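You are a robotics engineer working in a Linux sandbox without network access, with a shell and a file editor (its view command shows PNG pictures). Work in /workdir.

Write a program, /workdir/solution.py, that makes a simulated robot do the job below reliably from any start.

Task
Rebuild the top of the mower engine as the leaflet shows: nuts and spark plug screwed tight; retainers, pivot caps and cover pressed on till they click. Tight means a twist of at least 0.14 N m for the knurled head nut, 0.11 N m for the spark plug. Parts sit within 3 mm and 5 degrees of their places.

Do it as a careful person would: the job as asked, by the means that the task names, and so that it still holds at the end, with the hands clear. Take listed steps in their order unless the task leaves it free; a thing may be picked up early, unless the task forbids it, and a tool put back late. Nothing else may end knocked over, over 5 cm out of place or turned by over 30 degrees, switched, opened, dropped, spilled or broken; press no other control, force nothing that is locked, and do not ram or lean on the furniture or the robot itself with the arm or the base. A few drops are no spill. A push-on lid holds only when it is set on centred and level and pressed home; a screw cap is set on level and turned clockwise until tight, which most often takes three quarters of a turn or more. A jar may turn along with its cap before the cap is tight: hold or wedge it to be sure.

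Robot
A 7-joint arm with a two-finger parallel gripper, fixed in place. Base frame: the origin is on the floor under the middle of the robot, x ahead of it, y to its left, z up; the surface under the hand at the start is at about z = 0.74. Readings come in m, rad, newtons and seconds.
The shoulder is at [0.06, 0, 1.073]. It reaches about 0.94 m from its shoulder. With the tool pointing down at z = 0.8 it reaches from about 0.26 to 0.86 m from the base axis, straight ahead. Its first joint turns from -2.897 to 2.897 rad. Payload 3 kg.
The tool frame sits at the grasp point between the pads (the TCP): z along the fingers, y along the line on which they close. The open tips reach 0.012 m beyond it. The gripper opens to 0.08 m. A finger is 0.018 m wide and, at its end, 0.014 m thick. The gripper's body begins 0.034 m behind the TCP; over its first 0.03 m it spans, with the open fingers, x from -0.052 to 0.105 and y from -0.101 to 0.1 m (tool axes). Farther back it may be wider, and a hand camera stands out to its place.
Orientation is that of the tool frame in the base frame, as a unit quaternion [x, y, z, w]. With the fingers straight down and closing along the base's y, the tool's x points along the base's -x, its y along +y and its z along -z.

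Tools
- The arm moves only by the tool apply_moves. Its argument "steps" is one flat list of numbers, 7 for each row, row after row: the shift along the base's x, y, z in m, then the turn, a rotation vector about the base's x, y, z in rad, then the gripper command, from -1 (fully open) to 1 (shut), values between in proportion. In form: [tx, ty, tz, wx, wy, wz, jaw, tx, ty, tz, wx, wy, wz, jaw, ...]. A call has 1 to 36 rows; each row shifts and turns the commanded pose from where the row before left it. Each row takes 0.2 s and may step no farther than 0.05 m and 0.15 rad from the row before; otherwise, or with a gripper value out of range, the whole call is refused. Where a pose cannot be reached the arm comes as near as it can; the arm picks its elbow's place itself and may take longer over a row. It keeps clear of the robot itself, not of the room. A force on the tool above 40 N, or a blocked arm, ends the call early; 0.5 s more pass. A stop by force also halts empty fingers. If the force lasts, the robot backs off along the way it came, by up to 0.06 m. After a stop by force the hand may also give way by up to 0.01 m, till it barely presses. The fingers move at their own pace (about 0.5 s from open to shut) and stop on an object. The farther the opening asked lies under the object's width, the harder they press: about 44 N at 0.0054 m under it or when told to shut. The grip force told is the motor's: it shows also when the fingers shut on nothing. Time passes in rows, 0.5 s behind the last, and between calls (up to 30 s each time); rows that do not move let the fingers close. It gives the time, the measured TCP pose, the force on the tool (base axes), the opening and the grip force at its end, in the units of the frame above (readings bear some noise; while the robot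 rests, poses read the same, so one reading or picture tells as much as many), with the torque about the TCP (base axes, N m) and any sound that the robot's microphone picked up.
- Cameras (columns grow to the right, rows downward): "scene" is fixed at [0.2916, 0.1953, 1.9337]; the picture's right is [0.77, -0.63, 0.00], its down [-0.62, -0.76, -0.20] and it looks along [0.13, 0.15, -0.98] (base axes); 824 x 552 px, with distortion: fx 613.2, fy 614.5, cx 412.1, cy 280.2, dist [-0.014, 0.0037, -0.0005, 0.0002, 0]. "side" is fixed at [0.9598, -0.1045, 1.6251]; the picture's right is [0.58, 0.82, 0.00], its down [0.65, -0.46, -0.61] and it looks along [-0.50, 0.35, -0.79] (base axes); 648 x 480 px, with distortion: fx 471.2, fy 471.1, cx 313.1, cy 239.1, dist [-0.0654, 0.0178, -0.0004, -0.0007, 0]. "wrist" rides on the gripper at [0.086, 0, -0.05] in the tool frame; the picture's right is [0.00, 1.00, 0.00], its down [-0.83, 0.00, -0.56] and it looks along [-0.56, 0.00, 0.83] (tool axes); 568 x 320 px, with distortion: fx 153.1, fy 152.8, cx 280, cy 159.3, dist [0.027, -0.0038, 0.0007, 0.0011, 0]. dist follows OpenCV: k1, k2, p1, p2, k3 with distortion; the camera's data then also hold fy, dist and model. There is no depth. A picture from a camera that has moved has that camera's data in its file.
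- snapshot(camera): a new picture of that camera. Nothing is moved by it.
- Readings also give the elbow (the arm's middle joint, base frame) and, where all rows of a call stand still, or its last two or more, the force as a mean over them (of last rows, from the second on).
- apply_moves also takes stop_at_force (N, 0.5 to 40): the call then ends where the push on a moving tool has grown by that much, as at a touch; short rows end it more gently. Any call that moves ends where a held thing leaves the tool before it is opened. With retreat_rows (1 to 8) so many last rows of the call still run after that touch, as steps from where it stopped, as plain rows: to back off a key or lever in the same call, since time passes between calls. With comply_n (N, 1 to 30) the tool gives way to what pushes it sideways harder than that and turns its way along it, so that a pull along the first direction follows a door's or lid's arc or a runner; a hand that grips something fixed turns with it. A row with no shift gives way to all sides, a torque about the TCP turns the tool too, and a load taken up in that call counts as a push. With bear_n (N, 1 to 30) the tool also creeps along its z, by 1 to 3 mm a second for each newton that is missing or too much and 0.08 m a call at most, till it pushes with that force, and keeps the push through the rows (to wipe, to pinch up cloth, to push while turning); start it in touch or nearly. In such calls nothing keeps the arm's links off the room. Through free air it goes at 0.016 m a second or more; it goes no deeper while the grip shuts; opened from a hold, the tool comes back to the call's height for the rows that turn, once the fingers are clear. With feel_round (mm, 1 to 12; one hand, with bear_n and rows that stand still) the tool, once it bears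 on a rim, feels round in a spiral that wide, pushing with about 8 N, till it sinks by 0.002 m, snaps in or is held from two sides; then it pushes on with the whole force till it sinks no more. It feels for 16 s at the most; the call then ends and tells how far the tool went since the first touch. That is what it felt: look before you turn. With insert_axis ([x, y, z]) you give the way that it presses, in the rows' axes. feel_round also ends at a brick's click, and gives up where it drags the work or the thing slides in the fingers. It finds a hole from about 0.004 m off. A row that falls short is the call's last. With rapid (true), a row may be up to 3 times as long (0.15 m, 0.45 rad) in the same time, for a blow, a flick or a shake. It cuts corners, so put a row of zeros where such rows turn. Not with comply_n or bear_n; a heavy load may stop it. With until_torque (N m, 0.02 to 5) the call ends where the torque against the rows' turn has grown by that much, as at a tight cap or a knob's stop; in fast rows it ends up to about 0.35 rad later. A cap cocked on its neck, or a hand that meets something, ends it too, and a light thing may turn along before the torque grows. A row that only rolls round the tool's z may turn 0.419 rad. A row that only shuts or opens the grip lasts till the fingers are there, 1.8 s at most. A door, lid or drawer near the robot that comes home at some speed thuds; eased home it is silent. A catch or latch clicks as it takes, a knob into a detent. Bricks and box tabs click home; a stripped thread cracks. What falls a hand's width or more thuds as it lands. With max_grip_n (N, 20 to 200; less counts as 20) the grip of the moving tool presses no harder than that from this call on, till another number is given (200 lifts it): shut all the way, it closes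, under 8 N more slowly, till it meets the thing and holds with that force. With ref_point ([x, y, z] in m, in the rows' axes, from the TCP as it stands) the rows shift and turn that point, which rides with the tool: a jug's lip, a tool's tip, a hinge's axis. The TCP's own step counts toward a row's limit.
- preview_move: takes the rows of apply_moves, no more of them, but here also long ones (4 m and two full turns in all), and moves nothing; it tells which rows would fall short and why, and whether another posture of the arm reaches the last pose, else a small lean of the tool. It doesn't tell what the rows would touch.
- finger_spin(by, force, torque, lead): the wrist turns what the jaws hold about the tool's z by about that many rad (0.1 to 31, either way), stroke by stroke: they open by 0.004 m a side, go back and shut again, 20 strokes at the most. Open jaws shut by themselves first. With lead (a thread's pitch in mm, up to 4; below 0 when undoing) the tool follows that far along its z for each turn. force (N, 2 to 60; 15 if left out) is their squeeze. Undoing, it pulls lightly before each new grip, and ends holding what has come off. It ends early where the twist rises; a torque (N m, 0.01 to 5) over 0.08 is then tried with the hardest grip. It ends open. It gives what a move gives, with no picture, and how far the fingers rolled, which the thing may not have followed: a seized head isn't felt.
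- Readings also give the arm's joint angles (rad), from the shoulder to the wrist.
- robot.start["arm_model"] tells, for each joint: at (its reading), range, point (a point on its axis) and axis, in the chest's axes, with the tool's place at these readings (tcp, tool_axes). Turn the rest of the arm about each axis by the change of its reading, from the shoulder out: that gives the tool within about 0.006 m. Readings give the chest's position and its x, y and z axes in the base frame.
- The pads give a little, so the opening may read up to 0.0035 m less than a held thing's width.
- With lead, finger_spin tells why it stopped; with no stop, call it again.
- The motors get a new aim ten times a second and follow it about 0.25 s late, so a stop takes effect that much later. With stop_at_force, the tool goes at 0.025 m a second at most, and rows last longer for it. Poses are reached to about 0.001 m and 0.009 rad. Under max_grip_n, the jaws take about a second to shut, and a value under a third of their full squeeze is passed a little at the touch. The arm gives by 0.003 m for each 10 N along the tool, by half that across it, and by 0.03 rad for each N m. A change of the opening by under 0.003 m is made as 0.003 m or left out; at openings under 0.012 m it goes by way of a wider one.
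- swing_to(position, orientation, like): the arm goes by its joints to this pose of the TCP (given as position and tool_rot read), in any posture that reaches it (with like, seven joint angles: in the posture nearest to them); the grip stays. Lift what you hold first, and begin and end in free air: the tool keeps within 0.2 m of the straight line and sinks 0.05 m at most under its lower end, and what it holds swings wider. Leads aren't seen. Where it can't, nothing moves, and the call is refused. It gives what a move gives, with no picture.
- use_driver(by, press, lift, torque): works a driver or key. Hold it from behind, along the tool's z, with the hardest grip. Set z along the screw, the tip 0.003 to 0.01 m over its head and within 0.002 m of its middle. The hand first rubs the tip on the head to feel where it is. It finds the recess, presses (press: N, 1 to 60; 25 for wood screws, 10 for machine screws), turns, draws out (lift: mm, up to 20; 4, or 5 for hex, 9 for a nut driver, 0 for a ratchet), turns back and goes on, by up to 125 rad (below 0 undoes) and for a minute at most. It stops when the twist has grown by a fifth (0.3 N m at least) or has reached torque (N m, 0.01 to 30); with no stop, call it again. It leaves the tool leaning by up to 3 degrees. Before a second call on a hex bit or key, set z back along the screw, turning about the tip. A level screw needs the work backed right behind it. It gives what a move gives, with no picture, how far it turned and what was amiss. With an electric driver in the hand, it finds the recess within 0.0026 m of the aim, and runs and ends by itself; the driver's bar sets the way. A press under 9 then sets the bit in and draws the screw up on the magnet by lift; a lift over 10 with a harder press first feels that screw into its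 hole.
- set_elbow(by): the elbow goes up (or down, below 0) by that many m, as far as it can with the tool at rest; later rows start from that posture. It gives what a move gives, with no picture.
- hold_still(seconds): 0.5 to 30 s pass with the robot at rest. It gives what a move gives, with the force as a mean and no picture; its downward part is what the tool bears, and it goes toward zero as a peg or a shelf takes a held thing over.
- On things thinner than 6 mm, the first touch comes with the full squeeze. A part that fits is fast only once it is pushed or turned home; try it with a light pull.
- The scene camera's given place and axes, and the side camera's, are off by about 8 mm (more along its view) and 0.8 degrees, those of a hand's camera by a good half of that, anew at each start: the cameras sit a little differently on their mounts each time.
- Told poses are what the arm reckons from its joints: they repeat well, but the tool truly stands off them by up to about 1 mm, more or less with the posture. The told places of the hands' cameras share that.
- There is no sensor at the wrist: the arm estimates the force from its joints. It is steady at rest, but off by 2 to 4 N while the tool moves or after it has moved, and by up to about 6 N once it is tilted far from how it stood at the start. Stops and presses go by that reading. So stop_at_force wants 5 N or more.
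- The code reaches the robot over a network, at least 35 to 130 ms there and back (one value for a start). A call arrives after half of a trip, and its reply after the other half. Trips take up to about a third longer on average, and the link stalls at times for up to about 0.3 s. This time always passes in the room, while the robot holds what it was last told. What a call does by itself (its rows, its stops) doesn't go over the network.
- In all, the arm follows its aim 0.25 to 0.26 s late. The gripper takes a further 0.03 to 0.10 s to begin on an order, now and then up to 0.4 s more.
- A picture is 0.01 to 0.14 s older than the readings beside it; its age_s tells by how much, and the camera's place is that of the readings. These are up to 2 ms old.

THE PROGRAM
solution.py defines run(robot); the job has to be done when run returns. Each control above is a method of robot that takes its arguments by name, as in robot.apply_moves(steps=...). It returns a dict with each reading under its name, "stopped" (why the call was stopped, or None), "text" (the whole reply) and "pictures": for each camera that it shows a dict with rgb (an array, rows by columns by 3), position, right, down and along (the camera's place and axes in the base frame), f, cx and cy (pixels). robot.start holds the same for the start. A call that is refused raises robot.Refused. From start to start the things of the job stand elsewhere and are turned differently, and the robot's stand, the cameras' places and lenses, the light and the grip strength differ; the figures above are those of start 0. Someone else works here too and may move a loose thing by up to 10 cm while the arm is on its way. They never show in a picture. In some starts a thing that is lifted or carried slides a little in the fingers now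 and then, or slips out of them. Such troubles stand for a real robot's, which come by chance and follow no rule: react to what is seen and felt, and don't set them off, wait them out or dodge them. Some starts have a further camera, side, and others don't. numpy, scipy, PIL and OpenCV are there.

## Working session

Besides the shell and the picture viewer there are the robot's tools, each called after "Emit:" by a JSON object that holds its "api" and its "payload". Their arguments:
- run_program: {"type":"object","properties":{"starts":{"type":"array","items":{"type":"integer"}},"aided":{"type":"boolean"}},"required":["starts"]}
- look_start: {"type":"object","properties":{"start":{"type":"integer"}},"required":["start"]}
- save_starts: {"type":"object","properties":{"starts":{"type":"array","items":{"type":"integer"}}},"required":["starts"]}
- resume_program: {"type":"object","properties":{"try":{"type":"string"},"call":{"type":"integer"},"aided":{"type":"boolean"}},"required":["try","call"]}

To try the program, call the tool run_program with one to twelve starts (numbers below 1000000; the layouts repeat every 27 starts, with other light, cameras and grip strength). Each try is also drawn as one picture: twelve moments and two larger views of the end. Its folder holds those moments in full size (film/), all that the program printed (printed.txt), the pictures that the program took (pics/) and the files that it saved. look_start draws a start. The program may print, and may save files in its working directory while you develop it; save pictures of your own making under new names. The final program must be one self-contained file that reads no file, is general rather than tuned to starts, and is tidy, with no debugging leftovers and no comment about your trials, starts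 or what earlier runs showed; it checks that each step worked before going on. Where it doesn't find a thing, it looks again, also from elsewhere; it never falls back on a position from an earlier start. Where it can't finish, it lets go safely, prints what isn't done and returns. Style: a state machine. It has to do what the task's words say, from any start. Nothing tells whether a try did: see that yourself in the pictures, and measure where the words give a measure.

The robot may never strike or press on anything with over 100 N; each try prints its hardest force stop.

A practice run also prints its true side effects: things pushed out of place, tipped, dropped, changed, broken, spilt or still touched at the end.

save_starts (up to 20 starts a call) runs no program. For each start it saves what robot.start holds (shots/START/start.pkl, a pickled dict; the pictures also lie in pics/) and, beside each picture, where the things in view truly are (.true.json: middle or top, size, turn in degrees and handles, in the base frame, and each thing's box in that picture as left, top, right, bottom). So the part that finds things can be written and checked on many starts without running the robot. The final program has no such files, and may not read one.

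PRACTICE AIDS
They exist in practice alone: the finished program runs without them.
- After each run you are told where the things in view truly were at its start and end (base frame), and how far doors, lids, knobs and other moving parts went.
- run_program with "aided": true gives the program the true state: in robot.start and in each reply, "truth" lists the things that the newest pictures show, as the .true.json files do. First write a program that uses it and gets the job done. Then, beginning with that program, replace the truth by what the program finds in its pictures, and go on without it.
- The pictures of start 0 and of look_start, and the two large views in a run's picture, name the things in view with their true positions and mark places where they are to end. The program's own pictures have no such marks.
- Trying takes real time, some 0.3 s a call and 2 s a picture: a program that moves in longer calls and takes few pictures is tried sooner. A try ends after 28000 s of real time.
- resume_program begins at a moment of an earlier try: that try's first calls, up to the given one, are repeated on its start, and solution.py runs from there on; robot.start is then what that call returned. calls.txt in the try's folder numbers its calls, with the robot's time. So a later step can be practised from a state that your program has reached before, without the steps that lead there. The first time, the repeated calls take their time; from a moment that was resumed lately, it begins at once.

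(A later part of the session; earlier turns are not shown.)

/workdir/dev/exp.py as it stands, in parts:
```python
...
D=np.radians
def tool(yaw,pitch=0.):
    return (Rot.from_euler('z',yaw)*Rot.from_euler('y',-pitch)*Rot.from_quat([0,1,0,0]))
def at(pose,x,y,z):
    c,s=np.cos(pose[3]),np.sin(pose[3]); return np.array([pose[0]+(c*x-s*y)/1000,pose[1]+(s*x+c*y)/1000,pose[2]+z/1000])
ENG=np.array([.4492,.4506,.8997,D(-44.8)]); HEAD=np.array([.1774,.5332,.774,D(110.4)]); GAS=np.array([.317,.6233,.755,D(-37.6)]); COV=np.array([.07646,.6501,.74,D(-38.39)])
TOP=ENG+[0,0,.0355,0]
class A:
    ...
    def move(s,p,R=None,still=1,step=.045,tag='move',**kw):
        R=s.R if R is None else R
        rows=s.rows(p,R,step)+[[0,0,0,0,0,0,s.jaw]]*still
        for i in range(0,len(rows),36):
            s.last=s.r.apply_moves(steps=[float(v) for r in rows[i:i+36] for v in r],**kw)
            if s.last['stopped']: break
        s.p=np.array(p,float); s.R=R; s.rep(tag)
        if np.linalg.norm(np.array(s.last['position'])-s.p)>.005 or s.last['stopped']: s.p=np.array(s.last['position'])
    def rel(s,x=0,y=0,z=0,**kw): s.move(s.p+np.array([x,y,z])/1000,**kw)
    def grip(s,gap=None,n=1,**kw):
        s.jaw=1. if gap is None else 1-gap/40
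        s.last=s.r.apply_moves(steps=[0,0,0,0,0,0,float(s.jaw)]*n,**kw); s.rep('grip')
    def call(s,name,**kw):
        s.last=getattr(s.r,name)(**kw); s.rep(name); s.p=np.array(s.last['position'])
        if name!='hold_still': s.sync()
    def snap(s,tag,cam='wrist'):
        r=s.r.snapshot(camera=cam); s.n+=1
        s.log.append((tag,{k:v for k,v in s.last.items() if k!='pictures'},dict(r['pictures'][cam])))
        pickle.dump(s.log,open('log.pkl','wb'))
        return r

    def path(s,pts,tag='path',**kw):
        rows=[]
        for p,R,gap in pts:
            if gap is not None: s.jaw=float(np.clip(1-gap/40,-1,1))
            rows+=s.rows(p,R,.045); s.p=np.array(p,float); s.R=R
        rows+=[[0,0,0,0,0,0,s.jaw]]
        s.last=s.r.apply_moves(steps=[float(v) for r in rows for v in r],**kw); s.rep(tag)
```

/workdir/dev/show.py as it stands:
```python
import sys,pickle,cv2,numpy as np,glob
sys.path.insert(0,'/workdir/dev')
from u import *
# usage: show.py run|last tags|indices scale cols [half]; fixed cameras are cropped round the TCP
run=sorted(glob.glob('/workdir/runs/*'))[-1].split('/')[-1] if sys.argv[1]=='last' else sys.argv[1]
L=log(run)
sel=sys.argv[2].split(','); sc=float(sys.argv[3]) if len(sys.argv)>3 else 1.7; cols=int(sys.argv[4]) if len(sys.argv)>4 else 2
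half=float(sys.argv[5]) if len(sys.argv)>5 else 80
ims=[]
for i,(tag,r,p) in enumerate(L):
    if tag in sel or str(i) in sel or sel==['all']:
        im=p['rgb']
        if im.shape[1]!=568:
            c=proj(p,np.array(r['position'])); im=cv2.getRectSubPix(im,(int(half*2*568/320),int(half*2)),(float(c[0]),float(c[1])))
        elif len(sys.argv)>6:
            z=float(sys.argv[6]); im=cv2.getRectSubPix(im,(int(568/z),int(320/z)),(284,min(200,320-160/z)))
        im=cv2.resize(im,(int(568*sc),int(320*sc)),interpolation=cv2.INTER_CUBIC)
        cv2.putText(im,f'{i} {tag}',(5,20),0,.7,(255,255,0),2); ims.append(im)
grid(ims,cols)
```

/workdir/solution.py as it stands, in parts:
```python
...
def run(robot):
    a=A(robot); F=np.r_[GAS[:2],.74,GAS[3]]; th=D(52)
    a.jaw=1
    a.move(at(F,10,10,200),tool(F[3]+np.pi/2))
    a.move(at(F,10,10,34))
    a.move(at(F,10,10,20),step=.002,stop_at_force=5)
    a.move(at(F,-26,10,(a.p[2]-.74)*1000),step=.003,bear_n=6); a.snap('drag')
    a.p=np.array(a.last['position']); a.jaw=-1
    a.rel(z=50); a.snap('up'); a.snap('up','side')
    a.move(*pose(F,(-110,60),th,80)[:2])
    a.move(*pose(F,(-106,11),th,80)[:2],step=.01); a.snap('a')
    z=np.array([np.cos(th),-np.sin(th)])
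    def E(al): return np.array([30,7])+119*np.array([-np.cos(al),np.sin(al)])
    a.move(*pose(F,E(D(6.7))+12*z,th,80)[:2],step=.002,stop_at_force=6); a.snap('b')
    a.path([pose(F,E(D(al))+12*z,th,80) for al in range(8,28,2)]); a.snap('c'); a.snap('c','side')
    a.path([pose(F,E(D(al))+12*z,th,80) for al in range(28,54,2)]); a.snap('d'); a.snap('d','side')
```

Emit:
{"api": "run_program", "payload": {"starts": [3], "aided": true}}

```text
start 3: the program ran to its end; ended at 24 s after 19 calls; force stops 0; side effects: none; picture: runs/012_start3/film.png
truly, at the start (base frame, m): copper head gasket middle [0.325, 0.631, 0.755], turned -38.0 degrees; cylinder head middle [0.169, 0.53, 0.78], turned 110.0 degrees; push rod middle [0.677, 0.316, 0.808], turned -46.0 degrees; valve spring middle [0.6, 0.103, 0.75], turned 57.0 degrees; rocker arm middle [0.244, 0.834, 0.745], turned 172.0 degrees; push rod middle [0.712, 0.277, 0.808], turned -46.0 degrees; valve spring middle [0.673, 0.481, 0.75], turned -108.0 degrees; rocker arm middle [0.407, 0.706, 0.745], turned 1.0 degrees; knurled head nut middle [0.539, 0.266, 0.749], turned -26.0 degrees; knurled head nut middle [0.514, 0.223, 0.749], turned 132.0 degrees; knurled head nut middle [0.703, -0.018, 0.749], turned 86.0 degrees; knurled head nut middle [0.553, 0.21, 0.749], turned 41.0 degrees; spark plug middle [0.45, 0.205, 0.75], turned -124.0 degrees; spring retainer middle [0.557, 0.576, 0.744], turned 118.0 degrees; spring retainer middle [0.755, 0.442, 0.744], turned 97.0 degrees; red pivot cap middle [0.589, 0.148, 0.748], turned 51.0 degrees
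truly, at the end (base frame, m): copper head gasket middle [0.309, 0.645, 0.755], turned -38.0 degrees; cylinder head middle [0.169, 0.53, 0.78], turned 110.0 degrees; push rod middle [0.677, 0.316, 0.808], turned -46.0 degrees; valve spring middle [0.6, 0.103, 0.75], turned 57.0 degrees; rocker arm middle [0.244, 0.834, 0.745], turned 172.0 degrees; push rod middle [0.712, 0.277, 0.808], turned -46.0 degrees; valve spring middle [0.673, 0.481, 0.75], turned -108.0 degrees; rocker arm middle [0.407, 0.706, 0.745], turned 1.0 degrees; knurled head nut middle [0.539, 0.266, 0.749], turned -26.0 degrees; knurled head nut middle [0.514, 0.223, 0.749], turned 132.0 degrees; knurled head nut middle [0.703, -0.018, 0.749], turned 86.0 degrees; knurled head nut middle [0.553, 0.21, 0.749], turned 41.0 degrees; spark plug middle [0.45, 0.205, 0.75], turned -124.0 degrees; spring retainer middle [0.557, 0.576, 0.744], turned 118.0 degrees; spring retainer middle [0.755, 0.442, 0.744], turned 97.0 degrees; red pivot cap middle [0.589, 0.148, 0.748], turned 51.0 degrees
1 move [0.331, 0.6249, 0.9401] [-0.  -0.2  0.1] [ 3  4 -2] F [0.6, 0.9, -0.9] T [-0.05, 0.2, -0.07] gap 0.0 24.7 t 2.7  
2 move [0.3314, 0.6255, 0.7741] [0.4 0.4 0.1] [ 3  4 -3] F [-1.0, 1.1, -0.1] T [-0.04, -0.04, 0.04] gap 0.0 24.6 t 4.3  
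3 move [0.3317, 0.6251, 0.7675] [ 0.7 -0.   7.5] [ 3  4 -3] F [0.3, 0.9, 1.6] T [-0.14, 0.05, 0.12] gap 0.0 25.2 t 6.1 stopped in row 6: the force on the tool changed by as much a 
4 move [0.3032, 0.6481, 0.7672] [ 0.7  1.  -0.3] [ 4  2 -2] F [3.4, 0.5, 4.9] T [-0.11, 0.18, 0.05] gap 0.0 24.7 t 9.4  
6 move [0.3024, 0.6474, 0.8156] [-0.8 -0.7 -1.6] [ 4  2 -2] F [0.8, 1.7, 0.6] T [-0.11, 0.16, 0.1] gap 0.08 0.1 t 10.7  
9 move [0.2544, 0.6832, 0.8318] [-0.7 -0.4 -2.3] [ 4  3 -4] F [1.1, 0.6, -0.2] T [-0.02, 0.15, -0.06] gap 0.08 0.2 t 12.6  
10 move [0.2578, 0.68, 0.7825] [-0.4 -1.2 -2.6] [ 4  3 -4] F [2.1, 0.6, 1.6] T [-0.13, 0.25, 0.03] gap 0.08 0.0 t 14.3  
12 move [0.2773, 0.6654, 0.7833] [-0.9 -0.4 -2.2] [-1  0 -4] F [0.7, 2.2, 0.2] T [-0.36, 0.04, -0.14] gap 0.08 0.0 t 17.8  
14 path [0.2859, 0.6578, 0.8216] [-1.2 -1.1 -2.2] [-1  0 -4] F [1.2, 1.7, -0.1] T [-0.29, 0.1, -0.13] gap 0.08 0.1 t 20.6  
17 path [0.3127, 0.6372, 0.863] [-1.1 -1.2 -2.4] [-1  0 -4] F [1.2, 2.4, 0.2] T [-0.3, 0.25, -0.26] gap 0.08 0.0 t 24.1
```

```bash
cd /workdir; python dev/show.py last 0,1,3,4,5,6,7,8 .8 2 50
```

```text
(no output)
```

View /workdir/tmp/a.png

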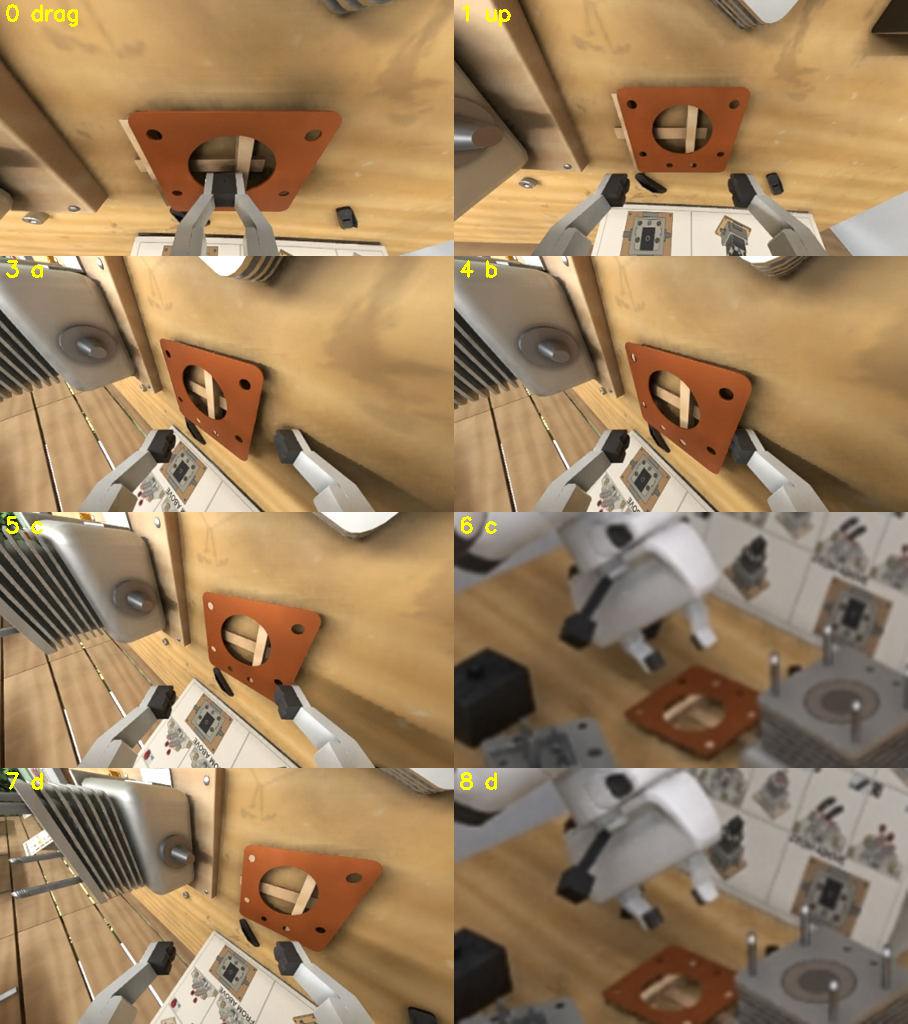

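```bash
cd /workdir; sed -i 's/at(F,10,10,/at(F,16,10,/g; s/at(F,-26,10,/at(F,-27,10,/; s/(-106,11)/(-106,13)/' solution.py; python - <<'E'
s=open('solution.py').read()
s=s.replace("a.p=np.array(a.last['position']); a.jaw=-1","a.p=np.array(a.last['position'])-[0,0,.002]; a.jaw=-1")
open('solution.py','w').write(s)
E
```

```text
(no output)
```

Emit:
{"api": "run_program", "payload": {"starts": [3], "aided": true}}

```text
start 3: the program ran to its end; ended at 24 s after 19 calls; force stops 0; side effects: eng gasket is still touched; picture: runs/013_start3/film.png
truly, at the start (base frame, m): copper head gasket middle [0.325, 0.631, 0.755], turned -38.0 degrees; cylinder head middle [0.169, 0.53, 0.78], turned 110.0 degrees; push rod middle [0.677, 0.316, 0.808], turned -46.0 degrees; valve spring middle [0.6, 0.103, 0.75], turned 57.0 degrees; rocker arm middle [0.244, 0.834, 0.745], turned 172.0 degrees; push rod middle [0.712, 0.277, 0.808], turned -46.0 degrees; valve spring middle [0.673, 0.481, 0.75], turned -108.0 degrees; rocker arm middle [0.407, 0.706, 0.745], turned 1.0 degrees; knurled head nut middle [0.539, 0.266, 0.749], turned -26.0 degrees; knurled head nut middle [0.514, 0.223, 0.749], turned 132.0 degrees; knurled head nut middle [0.703, -0.018, 0.749], turned 86.0 degrees; knurled head nut middle [0.553, 0.21, 0.749], turned 41.0 degrees; spark plug middle [0.45, 0.205, 0.75], turned -124.0 degrees; spring retainer middle [0.557, 0.576, 0.744], turned 118.0 degrees; spring retainer middle [0.755, 0.442, 0.744], turned 97.0 degrees; red pivot cap middle [0.589, 0.148, 0.748], turned 51.0 degrees
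truly, at the end (base frame, m): copper head gasket middle [0.323, 0.632, 0.792], turned -38.0 degrees; cylinder head middle [0.169, 0.53, 0.78], turned 110.0 degrees; push rod middle [0.677, 0.316, 0.808], turned -46.0 degrees; valve spring middle [0.6, 0.103, 0.75], turned 57.0 degrees; rocker arm middle [0.244, 0.834, 0.745], turned 172.0 degrees; push rod middle [0.712, 0.277, 0.808], turned -46.0 degrees; valve spring middle [0.673, 0.481, 0.75], turned -108.0 degrees; rocker arm middle [0.407, 0.706, 0.745], turned 1.0 degrees; knurled head nut middle [0.539, 0.266, 0.749], turned -26.0 degrees; knurled head nut middle [0.514, 0.223, 0.749], turned 132.0 degrees; knurled head nut middle [0.703, -0.018, 0.749], turned 86.0 degrees; knurled head nut middle [0.553, 0.21, 0.749], turned 41.0 degrees; spark plug middle [0.45, 0.205, 0.75], turned -124.0 degrees; spring retainer middle [0.557, 0.576, 0.744], turned 118.0 degrees; spring retainer middle [0.755, 0.442, 0.744], turned 97.0 degrees; red pivot cap middle [0.589, 0.148, 0.748], turned 51.0 degrees
1 move [0.3364, 0.6221, 0.94] [0.6 0.6 0. ] [0 4 1] F [0.7, 0.9, 0.2] T [-0.06, 0.2, -0.12] gap 0.0 24.7 t 2.6  
2 move [0.3356, 0.622, 0.7743] [-0.2  0.5  0.3] [0 4 1] F [-0.5, 0.3, 0.9] T [0.07, 0.02, 0.05] gap 0.0 24.6 t 4.1  
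3 move [0.3359, 0.6217, 0.7675] [0.1 0.2 7.5] [-2  4 -2] F [0.1, 0.7, 1.4] T [-0.07, 0.02, 0.1] gap 0.0 24.8 t 5.8 stopped in row 5: the force on the tool changed by as much a 
4 move [0.3012, 0.6476, 0.7672] [-0.5 -0.1 -0.3] [ 1  3 -2] F [2.3, -0.1, 5.9] T [-0.07, 0.19, 0.04] gap 0.0 24.1 t 9.6  
6 move [0.3015, 0.6474, 0.8147] [ 0.3 -0.2 -0.5] [2 1 1] F [0.7, 1.3, 0.3] T [-0.07, 0.16, 0.09] gap 0.08 0.0 t 10.8  
9 move [0.255, 0.683, 0.8337] [-0.1 -0.6 -0.4] [ 5  6 -2] F [1.2, 1.0, 0.3] T [-0.06, 0.18, -0.03] gap 0.08 0.1 t 12.7  
10 move [0.2589, 0.6806, 0.7866] [ 0.7 -0.6 -0.5] [ 3  5 -3] F [1.2, 0.9, 1.3] T [-0.2, 0.2, 0.03] gap 0.08 0.0 t 14.5  
12 move [0.2778, 0.6651, 0.7852] [-0.4 -0.7 -0.3] [ 3  5 -3] F [1.3, 1.6, 0.3] T [-0.3, 0.09, -0.11] gap 0.08 0.2 t 17.9  
14 path [0.2867, 0.6581, 0.8234] [-0.4 -0.8 -0.4] [ 3  5 -3] F [0.8, 2.2, -1.1] T [-0.32, 0.04, -0.18] gap 0.08 0.1 t 20.7  
17 path [0.3137, 0.6379, 0.8651] [-0.1 -0.5 -0.3] [ 3  5 -3] F [0.3, 1.9, -0.5] T [-0.31, 0.15, -0.13] gap 0.08 0.0 t 24.2
```

```bash
cd /workdir; python dev/show.py last 0,1,3,4,5,6,7,8 .8 2 50
```

```text
(no output)
```

View /workdir/tmp/a.png

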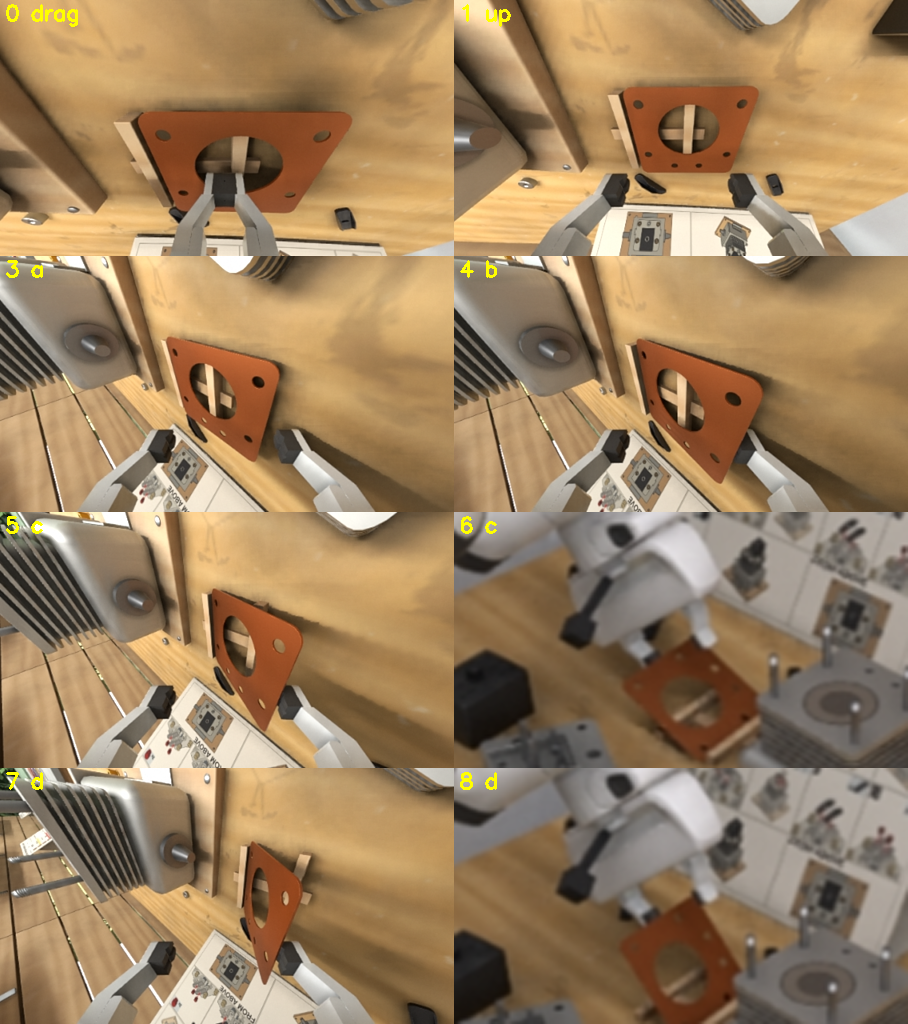

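```bash
cd /workdir; cat > solution.py <<'E'
import sys; sys.path.insert(0,'/workdir/dev')
from exp import *
def pose(F,P,th,gap,y=10):
    z=np.array([np.cos(th),-np.sin(th)]); u=np.array([np.sin(th),np.cos(th)])
    t=np.array(P)-12*z+gap/2*u
    R=Rot.from_euler('z',F[3])*Rot.from_euler('y',-(np.pi/2-th))*tool(np.pi/2)
    return at(F,t[0],y,t[1]),R,gap
def run(robot):
    a=A(robot); F=np.r_[GAS[:2],.74,GAS[3]]; th=D(52)
    z=np.array([np.cos(th),-np.sin(th)])
    def E(al): return np.array([30,7])+119*np.array([-np.cos(al),np.sin(al)])
    P=E(D(52))+12*z
    a.p,a.R,_=pose(F,P,th,80); a.snap('lean')
    a.path([pose(F,P,th,g) for g in range(72,0,-8)]); a.grip(max_grip_n=200); a.snap('f')
    a.rel(z=40,step=.01); a.call('hold_still',seconds=.5); a.snap('g'); a.snap('g','side')
    a.rel(z=150)
    p,R,_=pose(ENG,(-48,80),0,1.5)
    a.move(p,R); a.snap('h'); a.snap('h','side'); a.snap('h','scene'); print(a.last['joint angles'],a.last['elbow'])
    a.move(pose(ENG,(-48,48),0,1.5)[0],step=.008); a.snap('i'); a.snap('i','side'); a.snap('i','scene')
    a.move(pose(ENG,(-48,18),0,1.5)[0],step=.002,stop_at_force=5); a.snap('j'); a.snap('j','side')
E
```

```text
(no output)
```

Emit:
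{"api": "resume_program", "payload": {"try": "013_start3", "call": 19, "aided": true}}

```text
start 3: the program ran to its end; ended at 38 s after 20 calls; force stops 0; side effects: eng gasket is still touched; picture: runs/014_start3/film.png
truly, at the start (base frame, m): copper head gasket middle [0.325, 0.631, 0.755], turned -38.0 degrees; cylinder head middle [0.169, 0.53, 0.78], turned 110.0 degrees; push rod middle [0.677, 0.316, 0.808], turned -46.0 degrees; valve spring middle [0.6, 0.103, 0.75], turned 57.0 degrees; rocker arm middle [0.244, 0.834, 0.745], turned 172.0 degrees; push rod middle [0.712, 0.277, 0.808], turned -46.0 degrees; valve spring middle [0.673, 0.481, 0.75], turned -108.0 degrees; rocker arm middle [0.407, 0.706, 0.745], turned 1.0 degrees; knurled head nut middle [0.539, 0.266, 0.749], turned -26.0 degrees; knurled head nut middle [0.514, 0.223, 0.749], turned 132.0 degrees; knurled head nut middle [0.703, -0.018, 0.749], turned 86.0 degrees; knurled head nut middle [0.553, 0.21, 0.749], turned 41.0 degrees; spark plug middle [0.45, 0.205, 0.75], turned -124.0 degrees; spring retainer middle [0.557, 0.576, 0.744], turned 118.0 degrees; spring retainer middle [0.755, 0.442, 0.744], turned 97.0 degrees; red pivot cap middle [0.589, 0.148, 0.748], turned 51.0 degrees
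truly, at the end (base frame, m): copper head gasket middle [0.46, 0.456, 0.944], turned -45.0 degrees; cylinder head middle [0.169, 0.53, 0.78], turned 110.0 degrees; push rod middle [0.677, 0.316, 0.808], turned -46.0 degrees; valve spring middle [0.6, 0.103, 0.75], turned 57.0 degrees; rocker arm middle [0.244, 0.834, 0.745], turned 172.0 degrees; push rod middle [0.712, 0.277, 0.808], turned -46.0 degrees; valve spring middle [0.673, 0.481, 0.75], turned -108.0 degrees; rocker arm middle [0.407, 0.706, 0.745], turned 1.0 degrees; knurled head nut middle [0.539, 0.266, 0.749], turned -26.0 degrees; knurled head nut middle [0.514, 0.223, 0.749], turned 132.0 degrees; knurled head nut middle [0.703, -0.018, 0.749], turned 86.0 degrees; knurled head nut middle [0.553, 0.21, 0.749], turned 41.0 degrees; spark plug middle [0.45, 0.205, 0.75], turned -124.0 degrees; spring retainer middle [0.557, 0.576, 0.744], turned 118.0 degrees; spring retainer middle [0.755, 0.442, 0.744], turned 97.0 degrees; red pivot cap middle [0.589, 0.148, 0.748], turned 51.0 degrees
2 path [0.2907, 0.6548, 0.8422] [-0.6 -0.9 -1. ] [-2  2 -4] F [1.5, 0.7, -0.6] T [-0.14, 0.23, -0.06] gap 0.007 0.4 t 27.0  
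3 grip [0.2907, 0.6549, 0.842] [-0.6 -0.8 -1.2] [-2  5 -3] F [1.6, 0.7, -0.3] T [-0.11, 0.26, -0.07] gap 0.0006 43.1 t 27.8  
5 move [0.2908, 0.6549, 0.8831] [-0.5 -0.8 -0.1] [-2  5 -3] F [1.7, 0.3, -1.1] T [-0.14, 0.28, -0.06] gap 0.0006 43.2 t 29.6  
6 hold_still [0.2909, 0.6549, 0.883] [-0.4 -0.8 -0.2] [-2  5 -3] F [1.7, 0.4, -1.1] T [-0.15, 0.27, -0.06] gap 0.0006 43.2 t 30.7  
9 move [0.2911, 0.6549, 1.0326] [ 0.2  0.  -0.4] [-2  5 -3] F [1.8, 0.8, -0.1] T [-0.14, 0.29, -0.21] gap 0.0006 42.8 t 32.4  
10 move [0.4134, 0.4999, 0.9806] [-0.3 -0.1  0.1] [-1  1 -1] F [1.0, 0.9, 0.0] T [-0.03, 0.1, 0.0] gap 0.0008 42.9 t 34.5  
[1.593, 0.826, -0.386, 1.527, -1.007, 1.787, 0.728] [0.084, 0.2851, 1.231]
14 move [0.4131, 0.5004, 0.9481] [-0.6  0.4 -0.3] [-1  3 -2] F [0.9, 0.9, -0.4] T [-0.1, 0.1, 0.11] gap 0.0008 43.6 t 36.5  
18 move [0.4127, 0.5002, 0.9443] [-1.   0.2 25.8] [-1  1 -1] F [0.6, 1.9, 1.9] T [-0.09, 0.14, 0.06] gap 0.0008 43.5 t 38.1 stopped in row 4: the force on the tool changed by as much a
```

```bash
cd /workdir; python dev/show.py last 1,2,4,5,7,9,10,11 1 2 70
```

```text
(no output)
```

View /workdir/tmp/a.png

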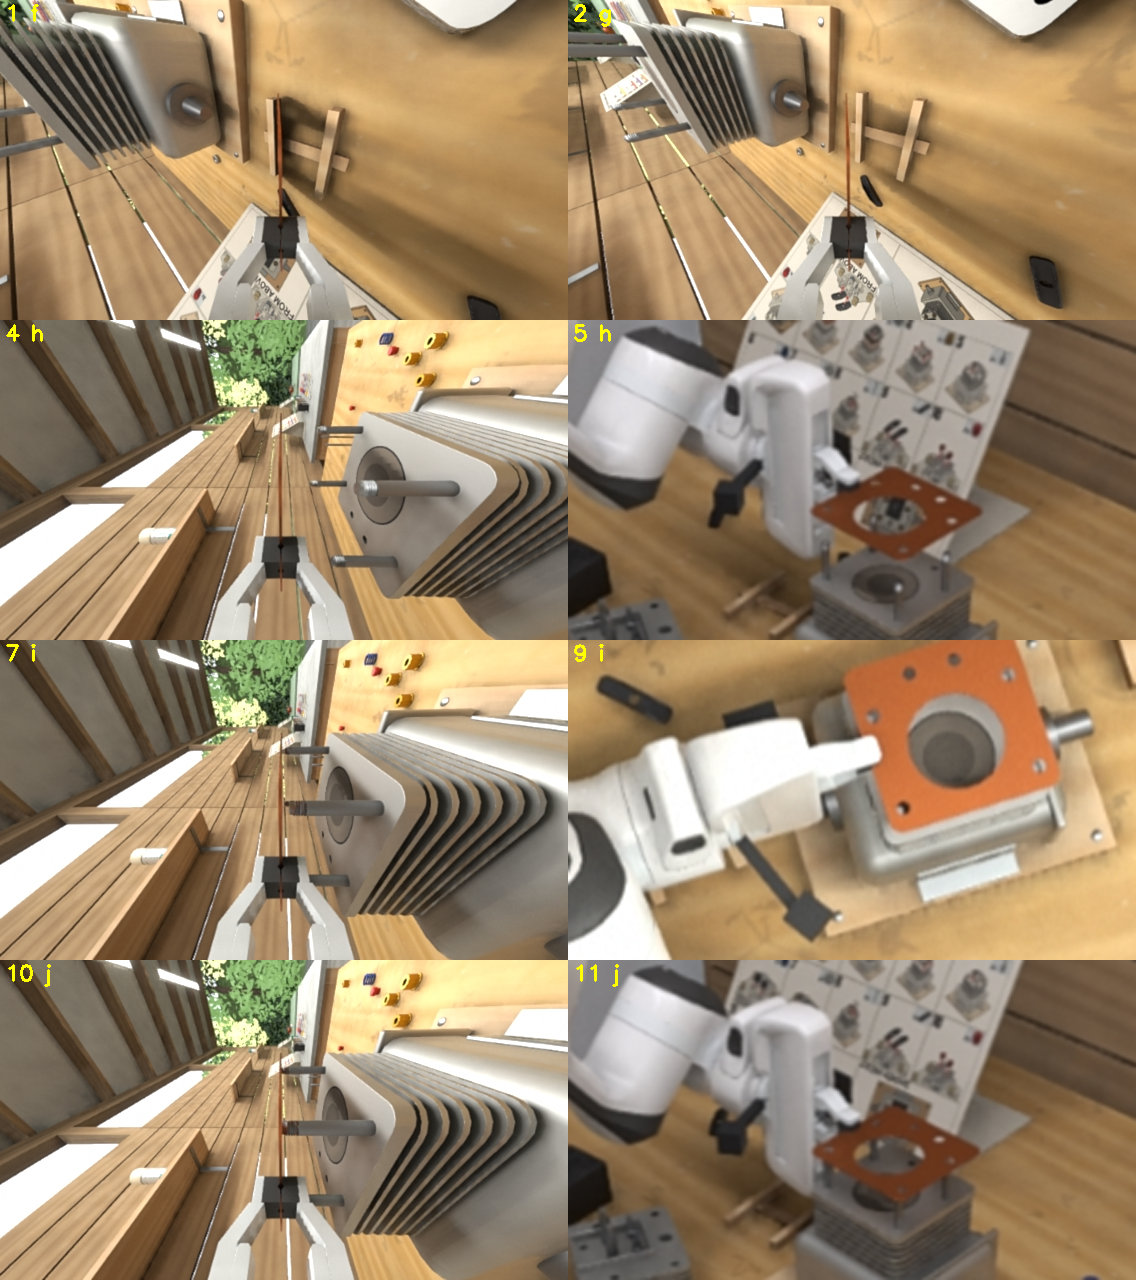

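```bash
cd /workdir; cat > solution.py <<'E'
import sys; sys.path.insert(0,'/workdir/dev')
from exp import *
def pose(F,P,th,gap,y=10):
    z=np.array([np.cos(th),-np.sin(th)]); u=np.array([np.sin(th),np.cos(th)])
    t=np.array(P)-12*z+gap/2*u
    R=Rot.from_euler('z',F[3])*Rot.from_euler('y',-(np.pi/2-th))*tool(np.pi/2)
    return at(F,t[0],y,t[1]),R,gap
def run(robot):
    a=A(robot,1); a.p,a.R,_=pose(ENG,(-48,43.8),0,1.5)
    a.move(pose(ENG,(-51.3,50),0,1.5,9.1)[0],step=.004)
    a.move(pose(ENG,(-51.3,20),0,1.5,9.1)[0],step=.002,stop_at_force=5); a.snap('j'); a.snap('j','side')
    if a.last['stopped']: return
    a.grip(10); a.snap('k')
    a.move(pose(ENG,(-75,20),0,1.5,9.1)[0],step=.004); a.snap('l'); a.snap('l','side')
    a.rel(z=130)
    a.jaw=-1
    R=tool(HEAD[3]+np.pi/2-np.pi)
    a.move(at(HEAD,0,10,270),R); a.move(at(HEAD,0,10,70))
    a.move(at(HEAD,0,10,13.5),step=.01,stop_at_force=8)
    a.grip(max_grip_n=200)
    a.rel(z=30,step=.01)
    a.move(np.r_[a.p[:2],1.05]); a.snap('held')
    R=tool(ENG[3]+np.pi/2-np.pi)
    R=tool(ENG[3]+np.pi*1.5-2*np.pi)
    print(a.last['joint angles'])
    a.move(at(ENG,0,10,150),tool(D(-20))); a.move(at(ENG,0,10,150),R);print(a.last['joint angles'])
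E
```

```text
(no output)
```

Emit:
{"api": "resume_program", "payload": {"try": "014_start3", "call": 39, "aided": true}}

```text
start 3: the program ran to its end; ended at 67 s after 19 calls; force stops 0; side effects: eng head is still touched; picture: runs/015_start3/film.png
truly, at the start (base frame, m): copper head gasket middle [0.325, 0.631, 0.755], turned -38.0 degrees; cylinder head middle [0.169, 0.53, 0.78], turned 110.0 degrees; push rod middle [0.677, 0.316, 0.808], turned -46.0 degrees; valve spring middle [0.6, 0.103, 0.75], turned 57.0 degrees; rocker arm middle [0.244, 0.834, 0.745], turned 172.0 degrees; push rod middle [0.712, 0.277, 0.808], turned -46.0 degrees; valve spring middle [0.673, 0.481, 0.75], turned -108.0 degrees; rocker arm middle [0.407, 0.706, 0.745], turned 1.0 degrees; knurled head nut middle [0.539, 0.266, 0.749], turned -26.0 degrees; knurled head nut middle [0.514, 0.223, 0.749], turned 132.0 degrees; knurled head nut middle [0.703, -0.018, 0.749], turned 86.0 degrees; knurled head nut middle [0.553, 0.21, 0.749], turned 41.0 degrees; spark plug middle [0.45, 0.205, 0.75], turned -124.0 degrees; spring retainer middle [0.557, 0.576, 0.744], turned 118.0 degrees; spring retainer middle [0.755, 0.442, 0.744], turned 97.0 degrees; red pivot cap middle [0.589, 0.148, 0.748], turned 51.0 degrees
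truly, at the end (base frame, m): copper head gasket middle [0.457, 0.458, 0.901], turned -45.0 degrees; cylinder head middle [0.457, 0.456, 1.042], turned -22.0 degrees; push rod middle [0.677, 0.316, 0.808], turned -46.0 degrees; valve spring middle [0.6, 0.103, 0.75], turned 57.0 degrees; rocker arm middle [0.244, 0.834, 0.745], turned 172.0 degrees; push rod middle [0.712, 0.277, 0.808], turned -46.0 degrees; valve spring middle [0.673, 0.481, 0.75], turned -108.0 degrees; rocker arm middle [0.407, 0.706, 0.745], turned 1.0 degrees; knurled head nut middle [0.539, 0.266, 0.749], turned -26.0 degrees; knurled head nut middle [0.514, 0.223, 0.749], turned 132.0 degrees; knurled head nut middle [0.703, -0.018, 0.749], turned 86.0 degrees; knurled head nut middle [0.553, 0.21, 0.749], turned 41.0 degrees; spark plug middle [0.45, 0.205, 0.75], turned -124.0 degrees; spring retainer middle [0.557, 0.576, 0.744], turned 118.0 degrees; spring retainer middle [0.755, 0.442, 0.744], turned 97.0 degrees; red pivot cap middle [0.589, 0.148, 0.748], turned 51.0 degrees
1 move [0.4105, 0.5015, 0.9506] [-0.2 -0.2  0.1] [ 1 -3 -2] F [1.9, 0.7, -1.5] T [-0.1, 0.04, -0.03] gap 0.0008 42.9 t 39.4  
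2 move [0.4108, 0.5013, 0.9202] [ 0.1 -0.4 -0.3] [ 1 -3 -2] F [1.7, 0.2, 0.5] T [-0.05, 0.11, 0.12] gap 0.0008 43.5 t 43.2  
5 grip [0.4108, 0.5014, 0.9203] [ 0.1 -0.3 -0.2] [ 1 -3 -2] F [1.8, 0.2, 0.7] T [-0.07, 0.08, 0.11] gap 0.0096 0.1 t 44.3  
7 move [0.3941, 0.5183, 0.9202] [ 0.2 -0.1 -0.3] [ 1 -3 -2] F [1.7, -0.7, 0.9] T [0.0, 0.21, 0.12] gap 0.0096 0.1 t 46.4  
10 move [0.3939, 0.5182, 1.0506] [ 0.  -0.2  0.1] [ 1 -3 -2] F [1.6, 0.7, -0.3] T [-0.05, 0.08, 0.09] gap 0.0096 0.2 t 47.9  
11 move [0.1685, 0.5294, 1.044] [ 0.5 -0.3  0. ] [ 4  3 -2] F [0.7, 0.9, 1.0] T [0.01, 0.17, 0.17] gap 0.0798 0.1 t 51.0  
12 move [0.1684, 0.5292, 0.8446] [ 0.4 -0.5  0.6] [4 3 0] F [0.3, 0.8, 0.6] T [-0.02, 0.16, 0.05] gap 0.0798 0.0 t 52.8  
13 move [0.1683, 0.5292, 0.7883] [ 0.3 -0.5  0.8] [2 2 0] F [1.1, 1.4, 1.0] T [-0.11, 0.25, -0.19] gap 0.0798 0.1 t 55.8  
14 grip [0.1682, 0.529, 0.7884] [ 0.2 -0.7  0.9] [ 2  2 -2] F [0.3, 1.7, 1.1] T [0.45, 0.36, -0.13] gap 0.06 43.1 t 56.8  
15 move [0.1678, 0.529, 0.8176] [-0.2 -0.7  0.1] [-1  4  0] F [0.5, 2.0, -7.5] T [-0.24, 0.17, -0.08] gap 0.0598 42.4 t 58.4  
16 move [0.1684, 0.5289, 1.05] [ 0.4 -0.8  0. ] [-1  4 -2] F [0.9, 0.6, -7.5] T [0.02, 0.21, 0.01] gap 0.0598 43.0 t 60.5  
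[1.496, -0.002, -0.127, 2.126, 0.003, 1.018, 1.011]
18 move [0.4571, 0.4567, 1.0505] [ 0.9 -1.   0.8] [ 0  0 -1] F [0.7, 1.1, -7.3] T [-0.15, 0.21, -0.14] gap 0.0598 42.7 t 62.7  
19 move [0.4569, 0.456, 1.0498] [ 0.7 -1.7  0.1] [  6   0 402] F [0.6, 1.9, -6.0] T [-0.09, 0.21, -0.06] gap 0.0598 43.0 t 66.9  {'out of reach, approached as far as the arm can': 'row 13 (row 13: joint 2, 7 at its end (1 is at the shoulder); short by 0.001 m and 0.122 rad)'}
      out of reach, approached as far as the arm can: row 13 (row 13: joint 2, 7 at its end (1 is at the shoulder); short by 0.001 m and 0.122 rad)
[1.85, 1.684, -2.056, 1.775, 1.597, 2.068, 2.063]
```

```bash
cd /workdir; tail -3 runs/014_start3/calls.txt | cut -c1-150;  python dev/show.py last all .8 2 50
```

```text
37 38.1 s apply_moves
38 38.2 s snapshot
39 38.2 s snapshot
```

View /workdir/tmp/a.png

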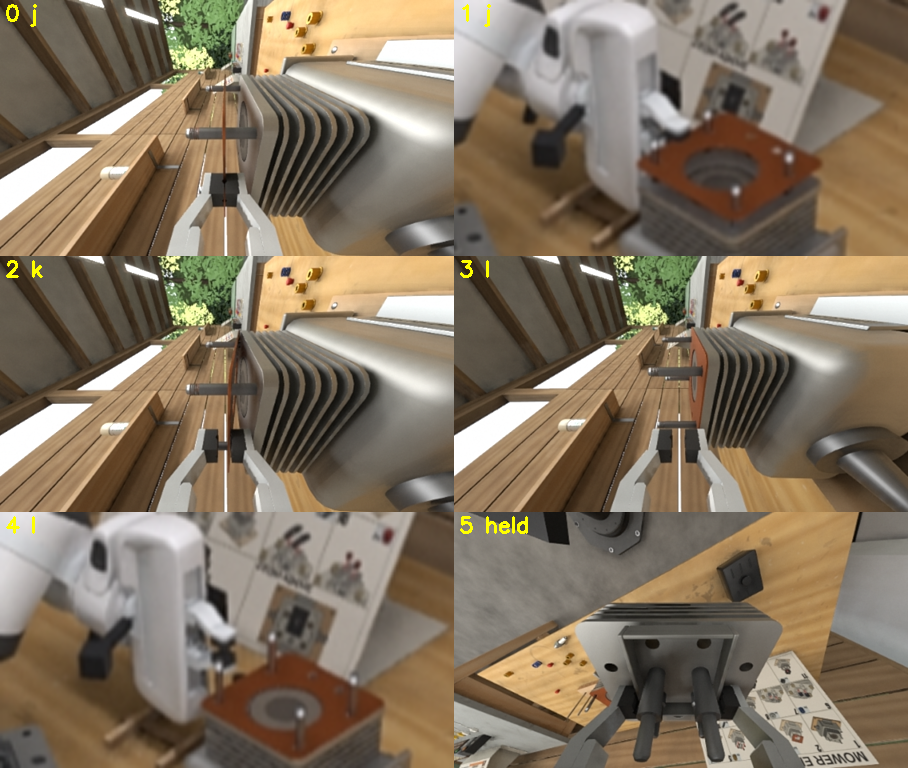

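```bash
cd /workdir; cat > solution.py <<'E'
import sys; sys.path.insert(0,'/workdir/dev')
from exp import *
def run(robot):
    a=A(robot,1); a.p=at(ENG,0,10,150); a.R=tool(D(-20))
    a.move(a.p,tool(D(100))); a.move(a.p,tool(ENG[3]+1.5*np.pi)); print(a.last['joint angles'])
    a.move(at(ENG,0,10,44+34+13.5+6),step=.01); a.snap('over')
    a.move(at(ENG,0,10,35.5+13.5-3),step=.003,stop_at_force=9); a.snap('on')
    a.grip(80); a.rel(z=70); a.snap('after')
    a.move(at(TOP,0,10,80),tool(D(120))); a.snap('top')
    a.move(at(TOP,0,0,80),tool(D(45))); a.snap('top')
    N=np.array([.539,.266,.74,0]); a.jaw=1-36/40
    a.move(at(N,0,0,280)); a.move(at(N,0,0,50)); a.snap('nut')
    a.move(at(N,0,0,17),step=.01); a.grip(max_grip_n=200); a.snap('held')
    a.move(at(N,0,0,280)); a.snap('held')
E
```

```text
(no output)
```

Emit:
{"api": "resume_program", "payload": {"try": "015_start3", "call": 57, "aided": true}}

```text
start 3: the program ran to its end; ended at 95 s after 21 calls; force stops 0; side effects: eng nut0 is still touched; picture: runs/016_start3/film.png
truly, at the start (base frame, m): copper head gasket middle [0.325, 0.631, 0.755], turned -38.0 degrees; cylinder head middle [0.169, 0.53, 0.78], turned 110.0 degrees; push rod middle [0.677, 0.316, 0.808], turned -46.0 degrees; valve spring middle [0.6, 0.103, 0.75], turned 57.0 degrees; rocker arm middle [0.244, 0.834, 0.745], turned 172.0 degrees; push rod middle [0.712, 0.277, 0.808], turned -46.0 degrees; valve spring middle [0.673, 0.481, 0.75], turned -108.0 degrees; rocker arm middle [0.407, 0.706, 0.745], turned 1.0 degrees; knurled head nut middle [0.539, 0.266, 0.749], turned -26.0 degrees; knurled head nut middle [0.514, 0.223, 0.749], turned 132.0 degrees; knurled head nut middle [0.703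, -0.018, 0.749], turned 86.0 degrees; knurled head nut middle [0.553, 0.21, 0.749], turned 41.0 degrees; spark plug middle [0.45, 0.205, 0.75], turned -124.0 degrees; spring retainer middle [0.557, 0.576, 0.744], turned 118.0 degrees; spring retainer middle [0.755, 0.442, 0.744], turned 97.0 degrees; red pivot cap middle [0.589, 0.148, 0.748], turned 51.0 degrees
truly, at the end (base frame, m): copper head gasket middle [0.457, 0.458, 0.901], turned -45.0 degrees; cylinder head middle [0.457, 0.457, 0.942], turned -45.0 degrees; push rod middle [0.677, 0.316, 0.808], turned -46.0 degrees; valve spring middle [0.6, 0.103, 0.75], turned 57.0 degrees; rocker arm middle [0.244, 0.834, 0.745], turned 172.0 degrees; push rod middle [0.712, 0.277, 0.808], turned -46.0 degrees; valve spring middle [0.673, 0.481, 0.75], turned -108.0 degrees; rocker arm middle [0.407, 0.706, 0.745], turned 1.0 degrees; knurled head nut middle [0.539, 0.265, 1.012], turned -22.0 degrees; knurled head nut middle [0.514, 0.223, 0.749], turned 132.0 degrees; knurled head nut middle [0.703, -0.018, 0.749], turned 86.0 degrees; knurled head nut middle [0.553, 0.21, 0.749], turned 41.0 degrees; spark plug middle [0.45, 0.205, 0.75], turned -124.0 degrees; spring retainer middle [0.557, 0.576, 0.744], turned 118.0 degrees; spring retainer middle [0.755, 0.442, 0.744], turned 97.0 degrees; red pivot cap middle [0.589, 0.148, 0.748], turned 51.0 degrees
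1 move [0.4565, 0.4571, 1.0505] [ 0.3 -0.6  0.8] [-1 -4  0] F [1.5, 1.0, -6.7] T [-0.05, 0.23, -0.04] gap 0.0598 42.9 t 66.8  
2 move [0.4567, 0.4574, 1.0511] [ 0.5 -0.3  1.4] [-3  1  0] F [0.0, 1.9, -6.7] T [-0.22, 0.11, 0.08] gap 0.0598 43.1 t 70.8  
[0.911, 0.19, -0.058, 1.874, 0.01, 1.079, -3.081]
3 move [0.4565, 0.4573, 0.9983] [ 0.3 -0.4  1.1] [-4 -2 -3] F [0.2, 1.4, -6.2] T [-0.14, 0.18, 0.07] gap 0.0598 42.4 t 72.8  
5 move [0.4568, 0.4574, 0.9498] [ 0.6 -0.3  4.1] [-6 -2  0] F [0.4, 1.6, -4.2] T [-0.03, 0.03, 0.04] gap 0.0598 42.9 t 77.8 stopped in row 19: the force on the tool changed by as much  
7 grip [0.4568, 0.4575, 0.95] [0.  0.1 0.2] [-3 -3  0] F [0.3, 1.1, 0.7] T [0.0, 0.12, 0.01] gap 0.0798 0.0 t 78.8  
8 move [0.4571, 0.457, 1.0197] [ 0.3 -0.4 -0.1] [-3 -3  0] F [0.4, 1.2, -0.6] T [-0.12, 0.34, 0.03] gap 0.0798 0.0 t 79.9  
10 move [0.4571, 0.457, 1.0157] [ 0.9 -0.7  0.5] [-1  5 -2] F [0.7, 0.9, 0.4] T [0.03, 0.18, -0.06] gap 0.0798 0.0 t 83.6  
12 move [0.4495, 0.4501, 1.0159] [ 0.3 -0.5  0.7] [ 6  0 -1] F [0.5, 1.3, 0.2] T [0.01, 0.28, 0.06] gap 0.0798 0.1 t 86.4  
14 move [0.5393, 0.2651, 1.0209] [ 0.3 -0.9  0.9] [6 0 0] F [0.1, 2.5, 1.0] T [-0.21, 0.05, -0.02] gap 0.036 0.0 t 88.2  
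15 move [0.5397, 0.266, 0.7904] [0.7 0.  0.4] [4 2 0] F [0.2, 0.3, 0.6] T [0.09, 0.32, -0.21] gap 0.036 0.1 t 90.2  
17 move [0.5399, 0.2662, 0.7577] [0.9 0.2 0.7] [4 2 0] F [1.2, 1.2, 1.3] T [0.0, 0.25, 0.06] gap 0.036 0.0 t 91.8  
18 grip [0.5399, 0.2663, 0.7577] [0.9 0.3 0.7] [4 0 0] F [1.1, 1.2, 1.2] T [0.01, 0.26, 0.06] gap 0.016 43.0 t 92.8  
20 move [0.5392, 0.2656, 1.0202] [ 0.2 -0.4  0.2] [4 2 0] F [0.4, 1.4, 0.4] T [-0.09, 0.09, -0.08] gap 0.016 42.5 t 94.9
```

```bash
cd /workdir; tail -1 $(ls -d runs/* | tail -1)/calls.txt;  python dev/show.py last 1,3,4,5,6,7 1 2 50 1.5
```

```text
78 95.0 s snapshot
```

View /workdir/tmp/a.png

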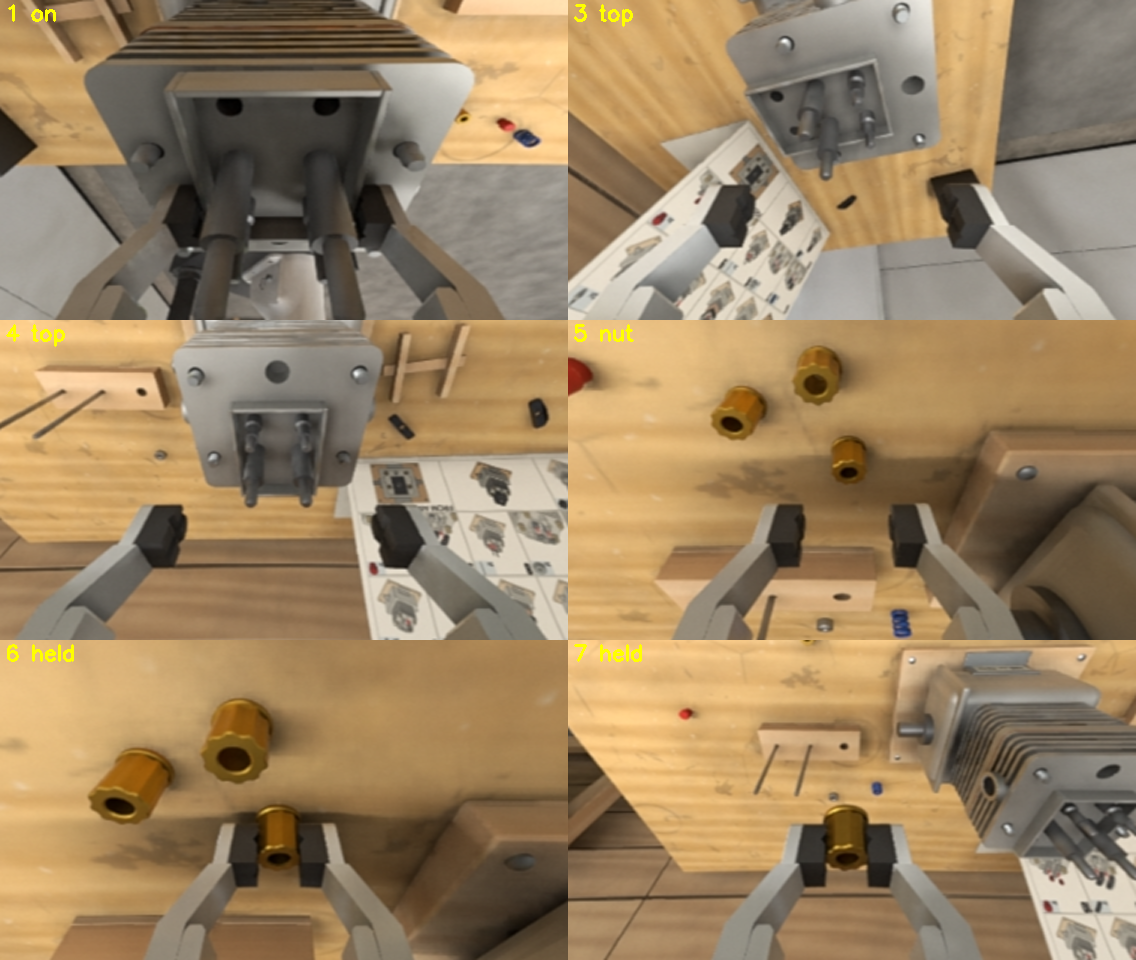

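```bash
cd /workdir; cat > solution.py <<'E'
import sys; sys.path.insert(0,'/workdir/dev')
from exp import *
def run(robot):
    a=A(robot,1); a.p=np.array([.539,.266,1.02]); a.R=tool(D(45))
    a.move(at(TOP,-48,-33,80),tool(D(150)))
    a.move(at(TOP,-48,-33,17.5+14),step=.01); a.snap('over')
    a.move(at(TOP,-48,-33,17.5),step=.002,stop_at_force=5); a.snap('on')
    print('nut bottom above head',(a.last['position'][2]-TOP[2])*1000-17.5)
    for k in range(1,9):
        a.move(a.p,tool(D(150-25*k)),bear_n=5,until_torque=.2,tag='turn %d'%k)
        if a.last['stopped']: break
    a.snap('turned')
    a.call('finger_spin',by=12,lead=1.25,torque=.2); a.snap('spun')
E
```

```text
(no output)
```

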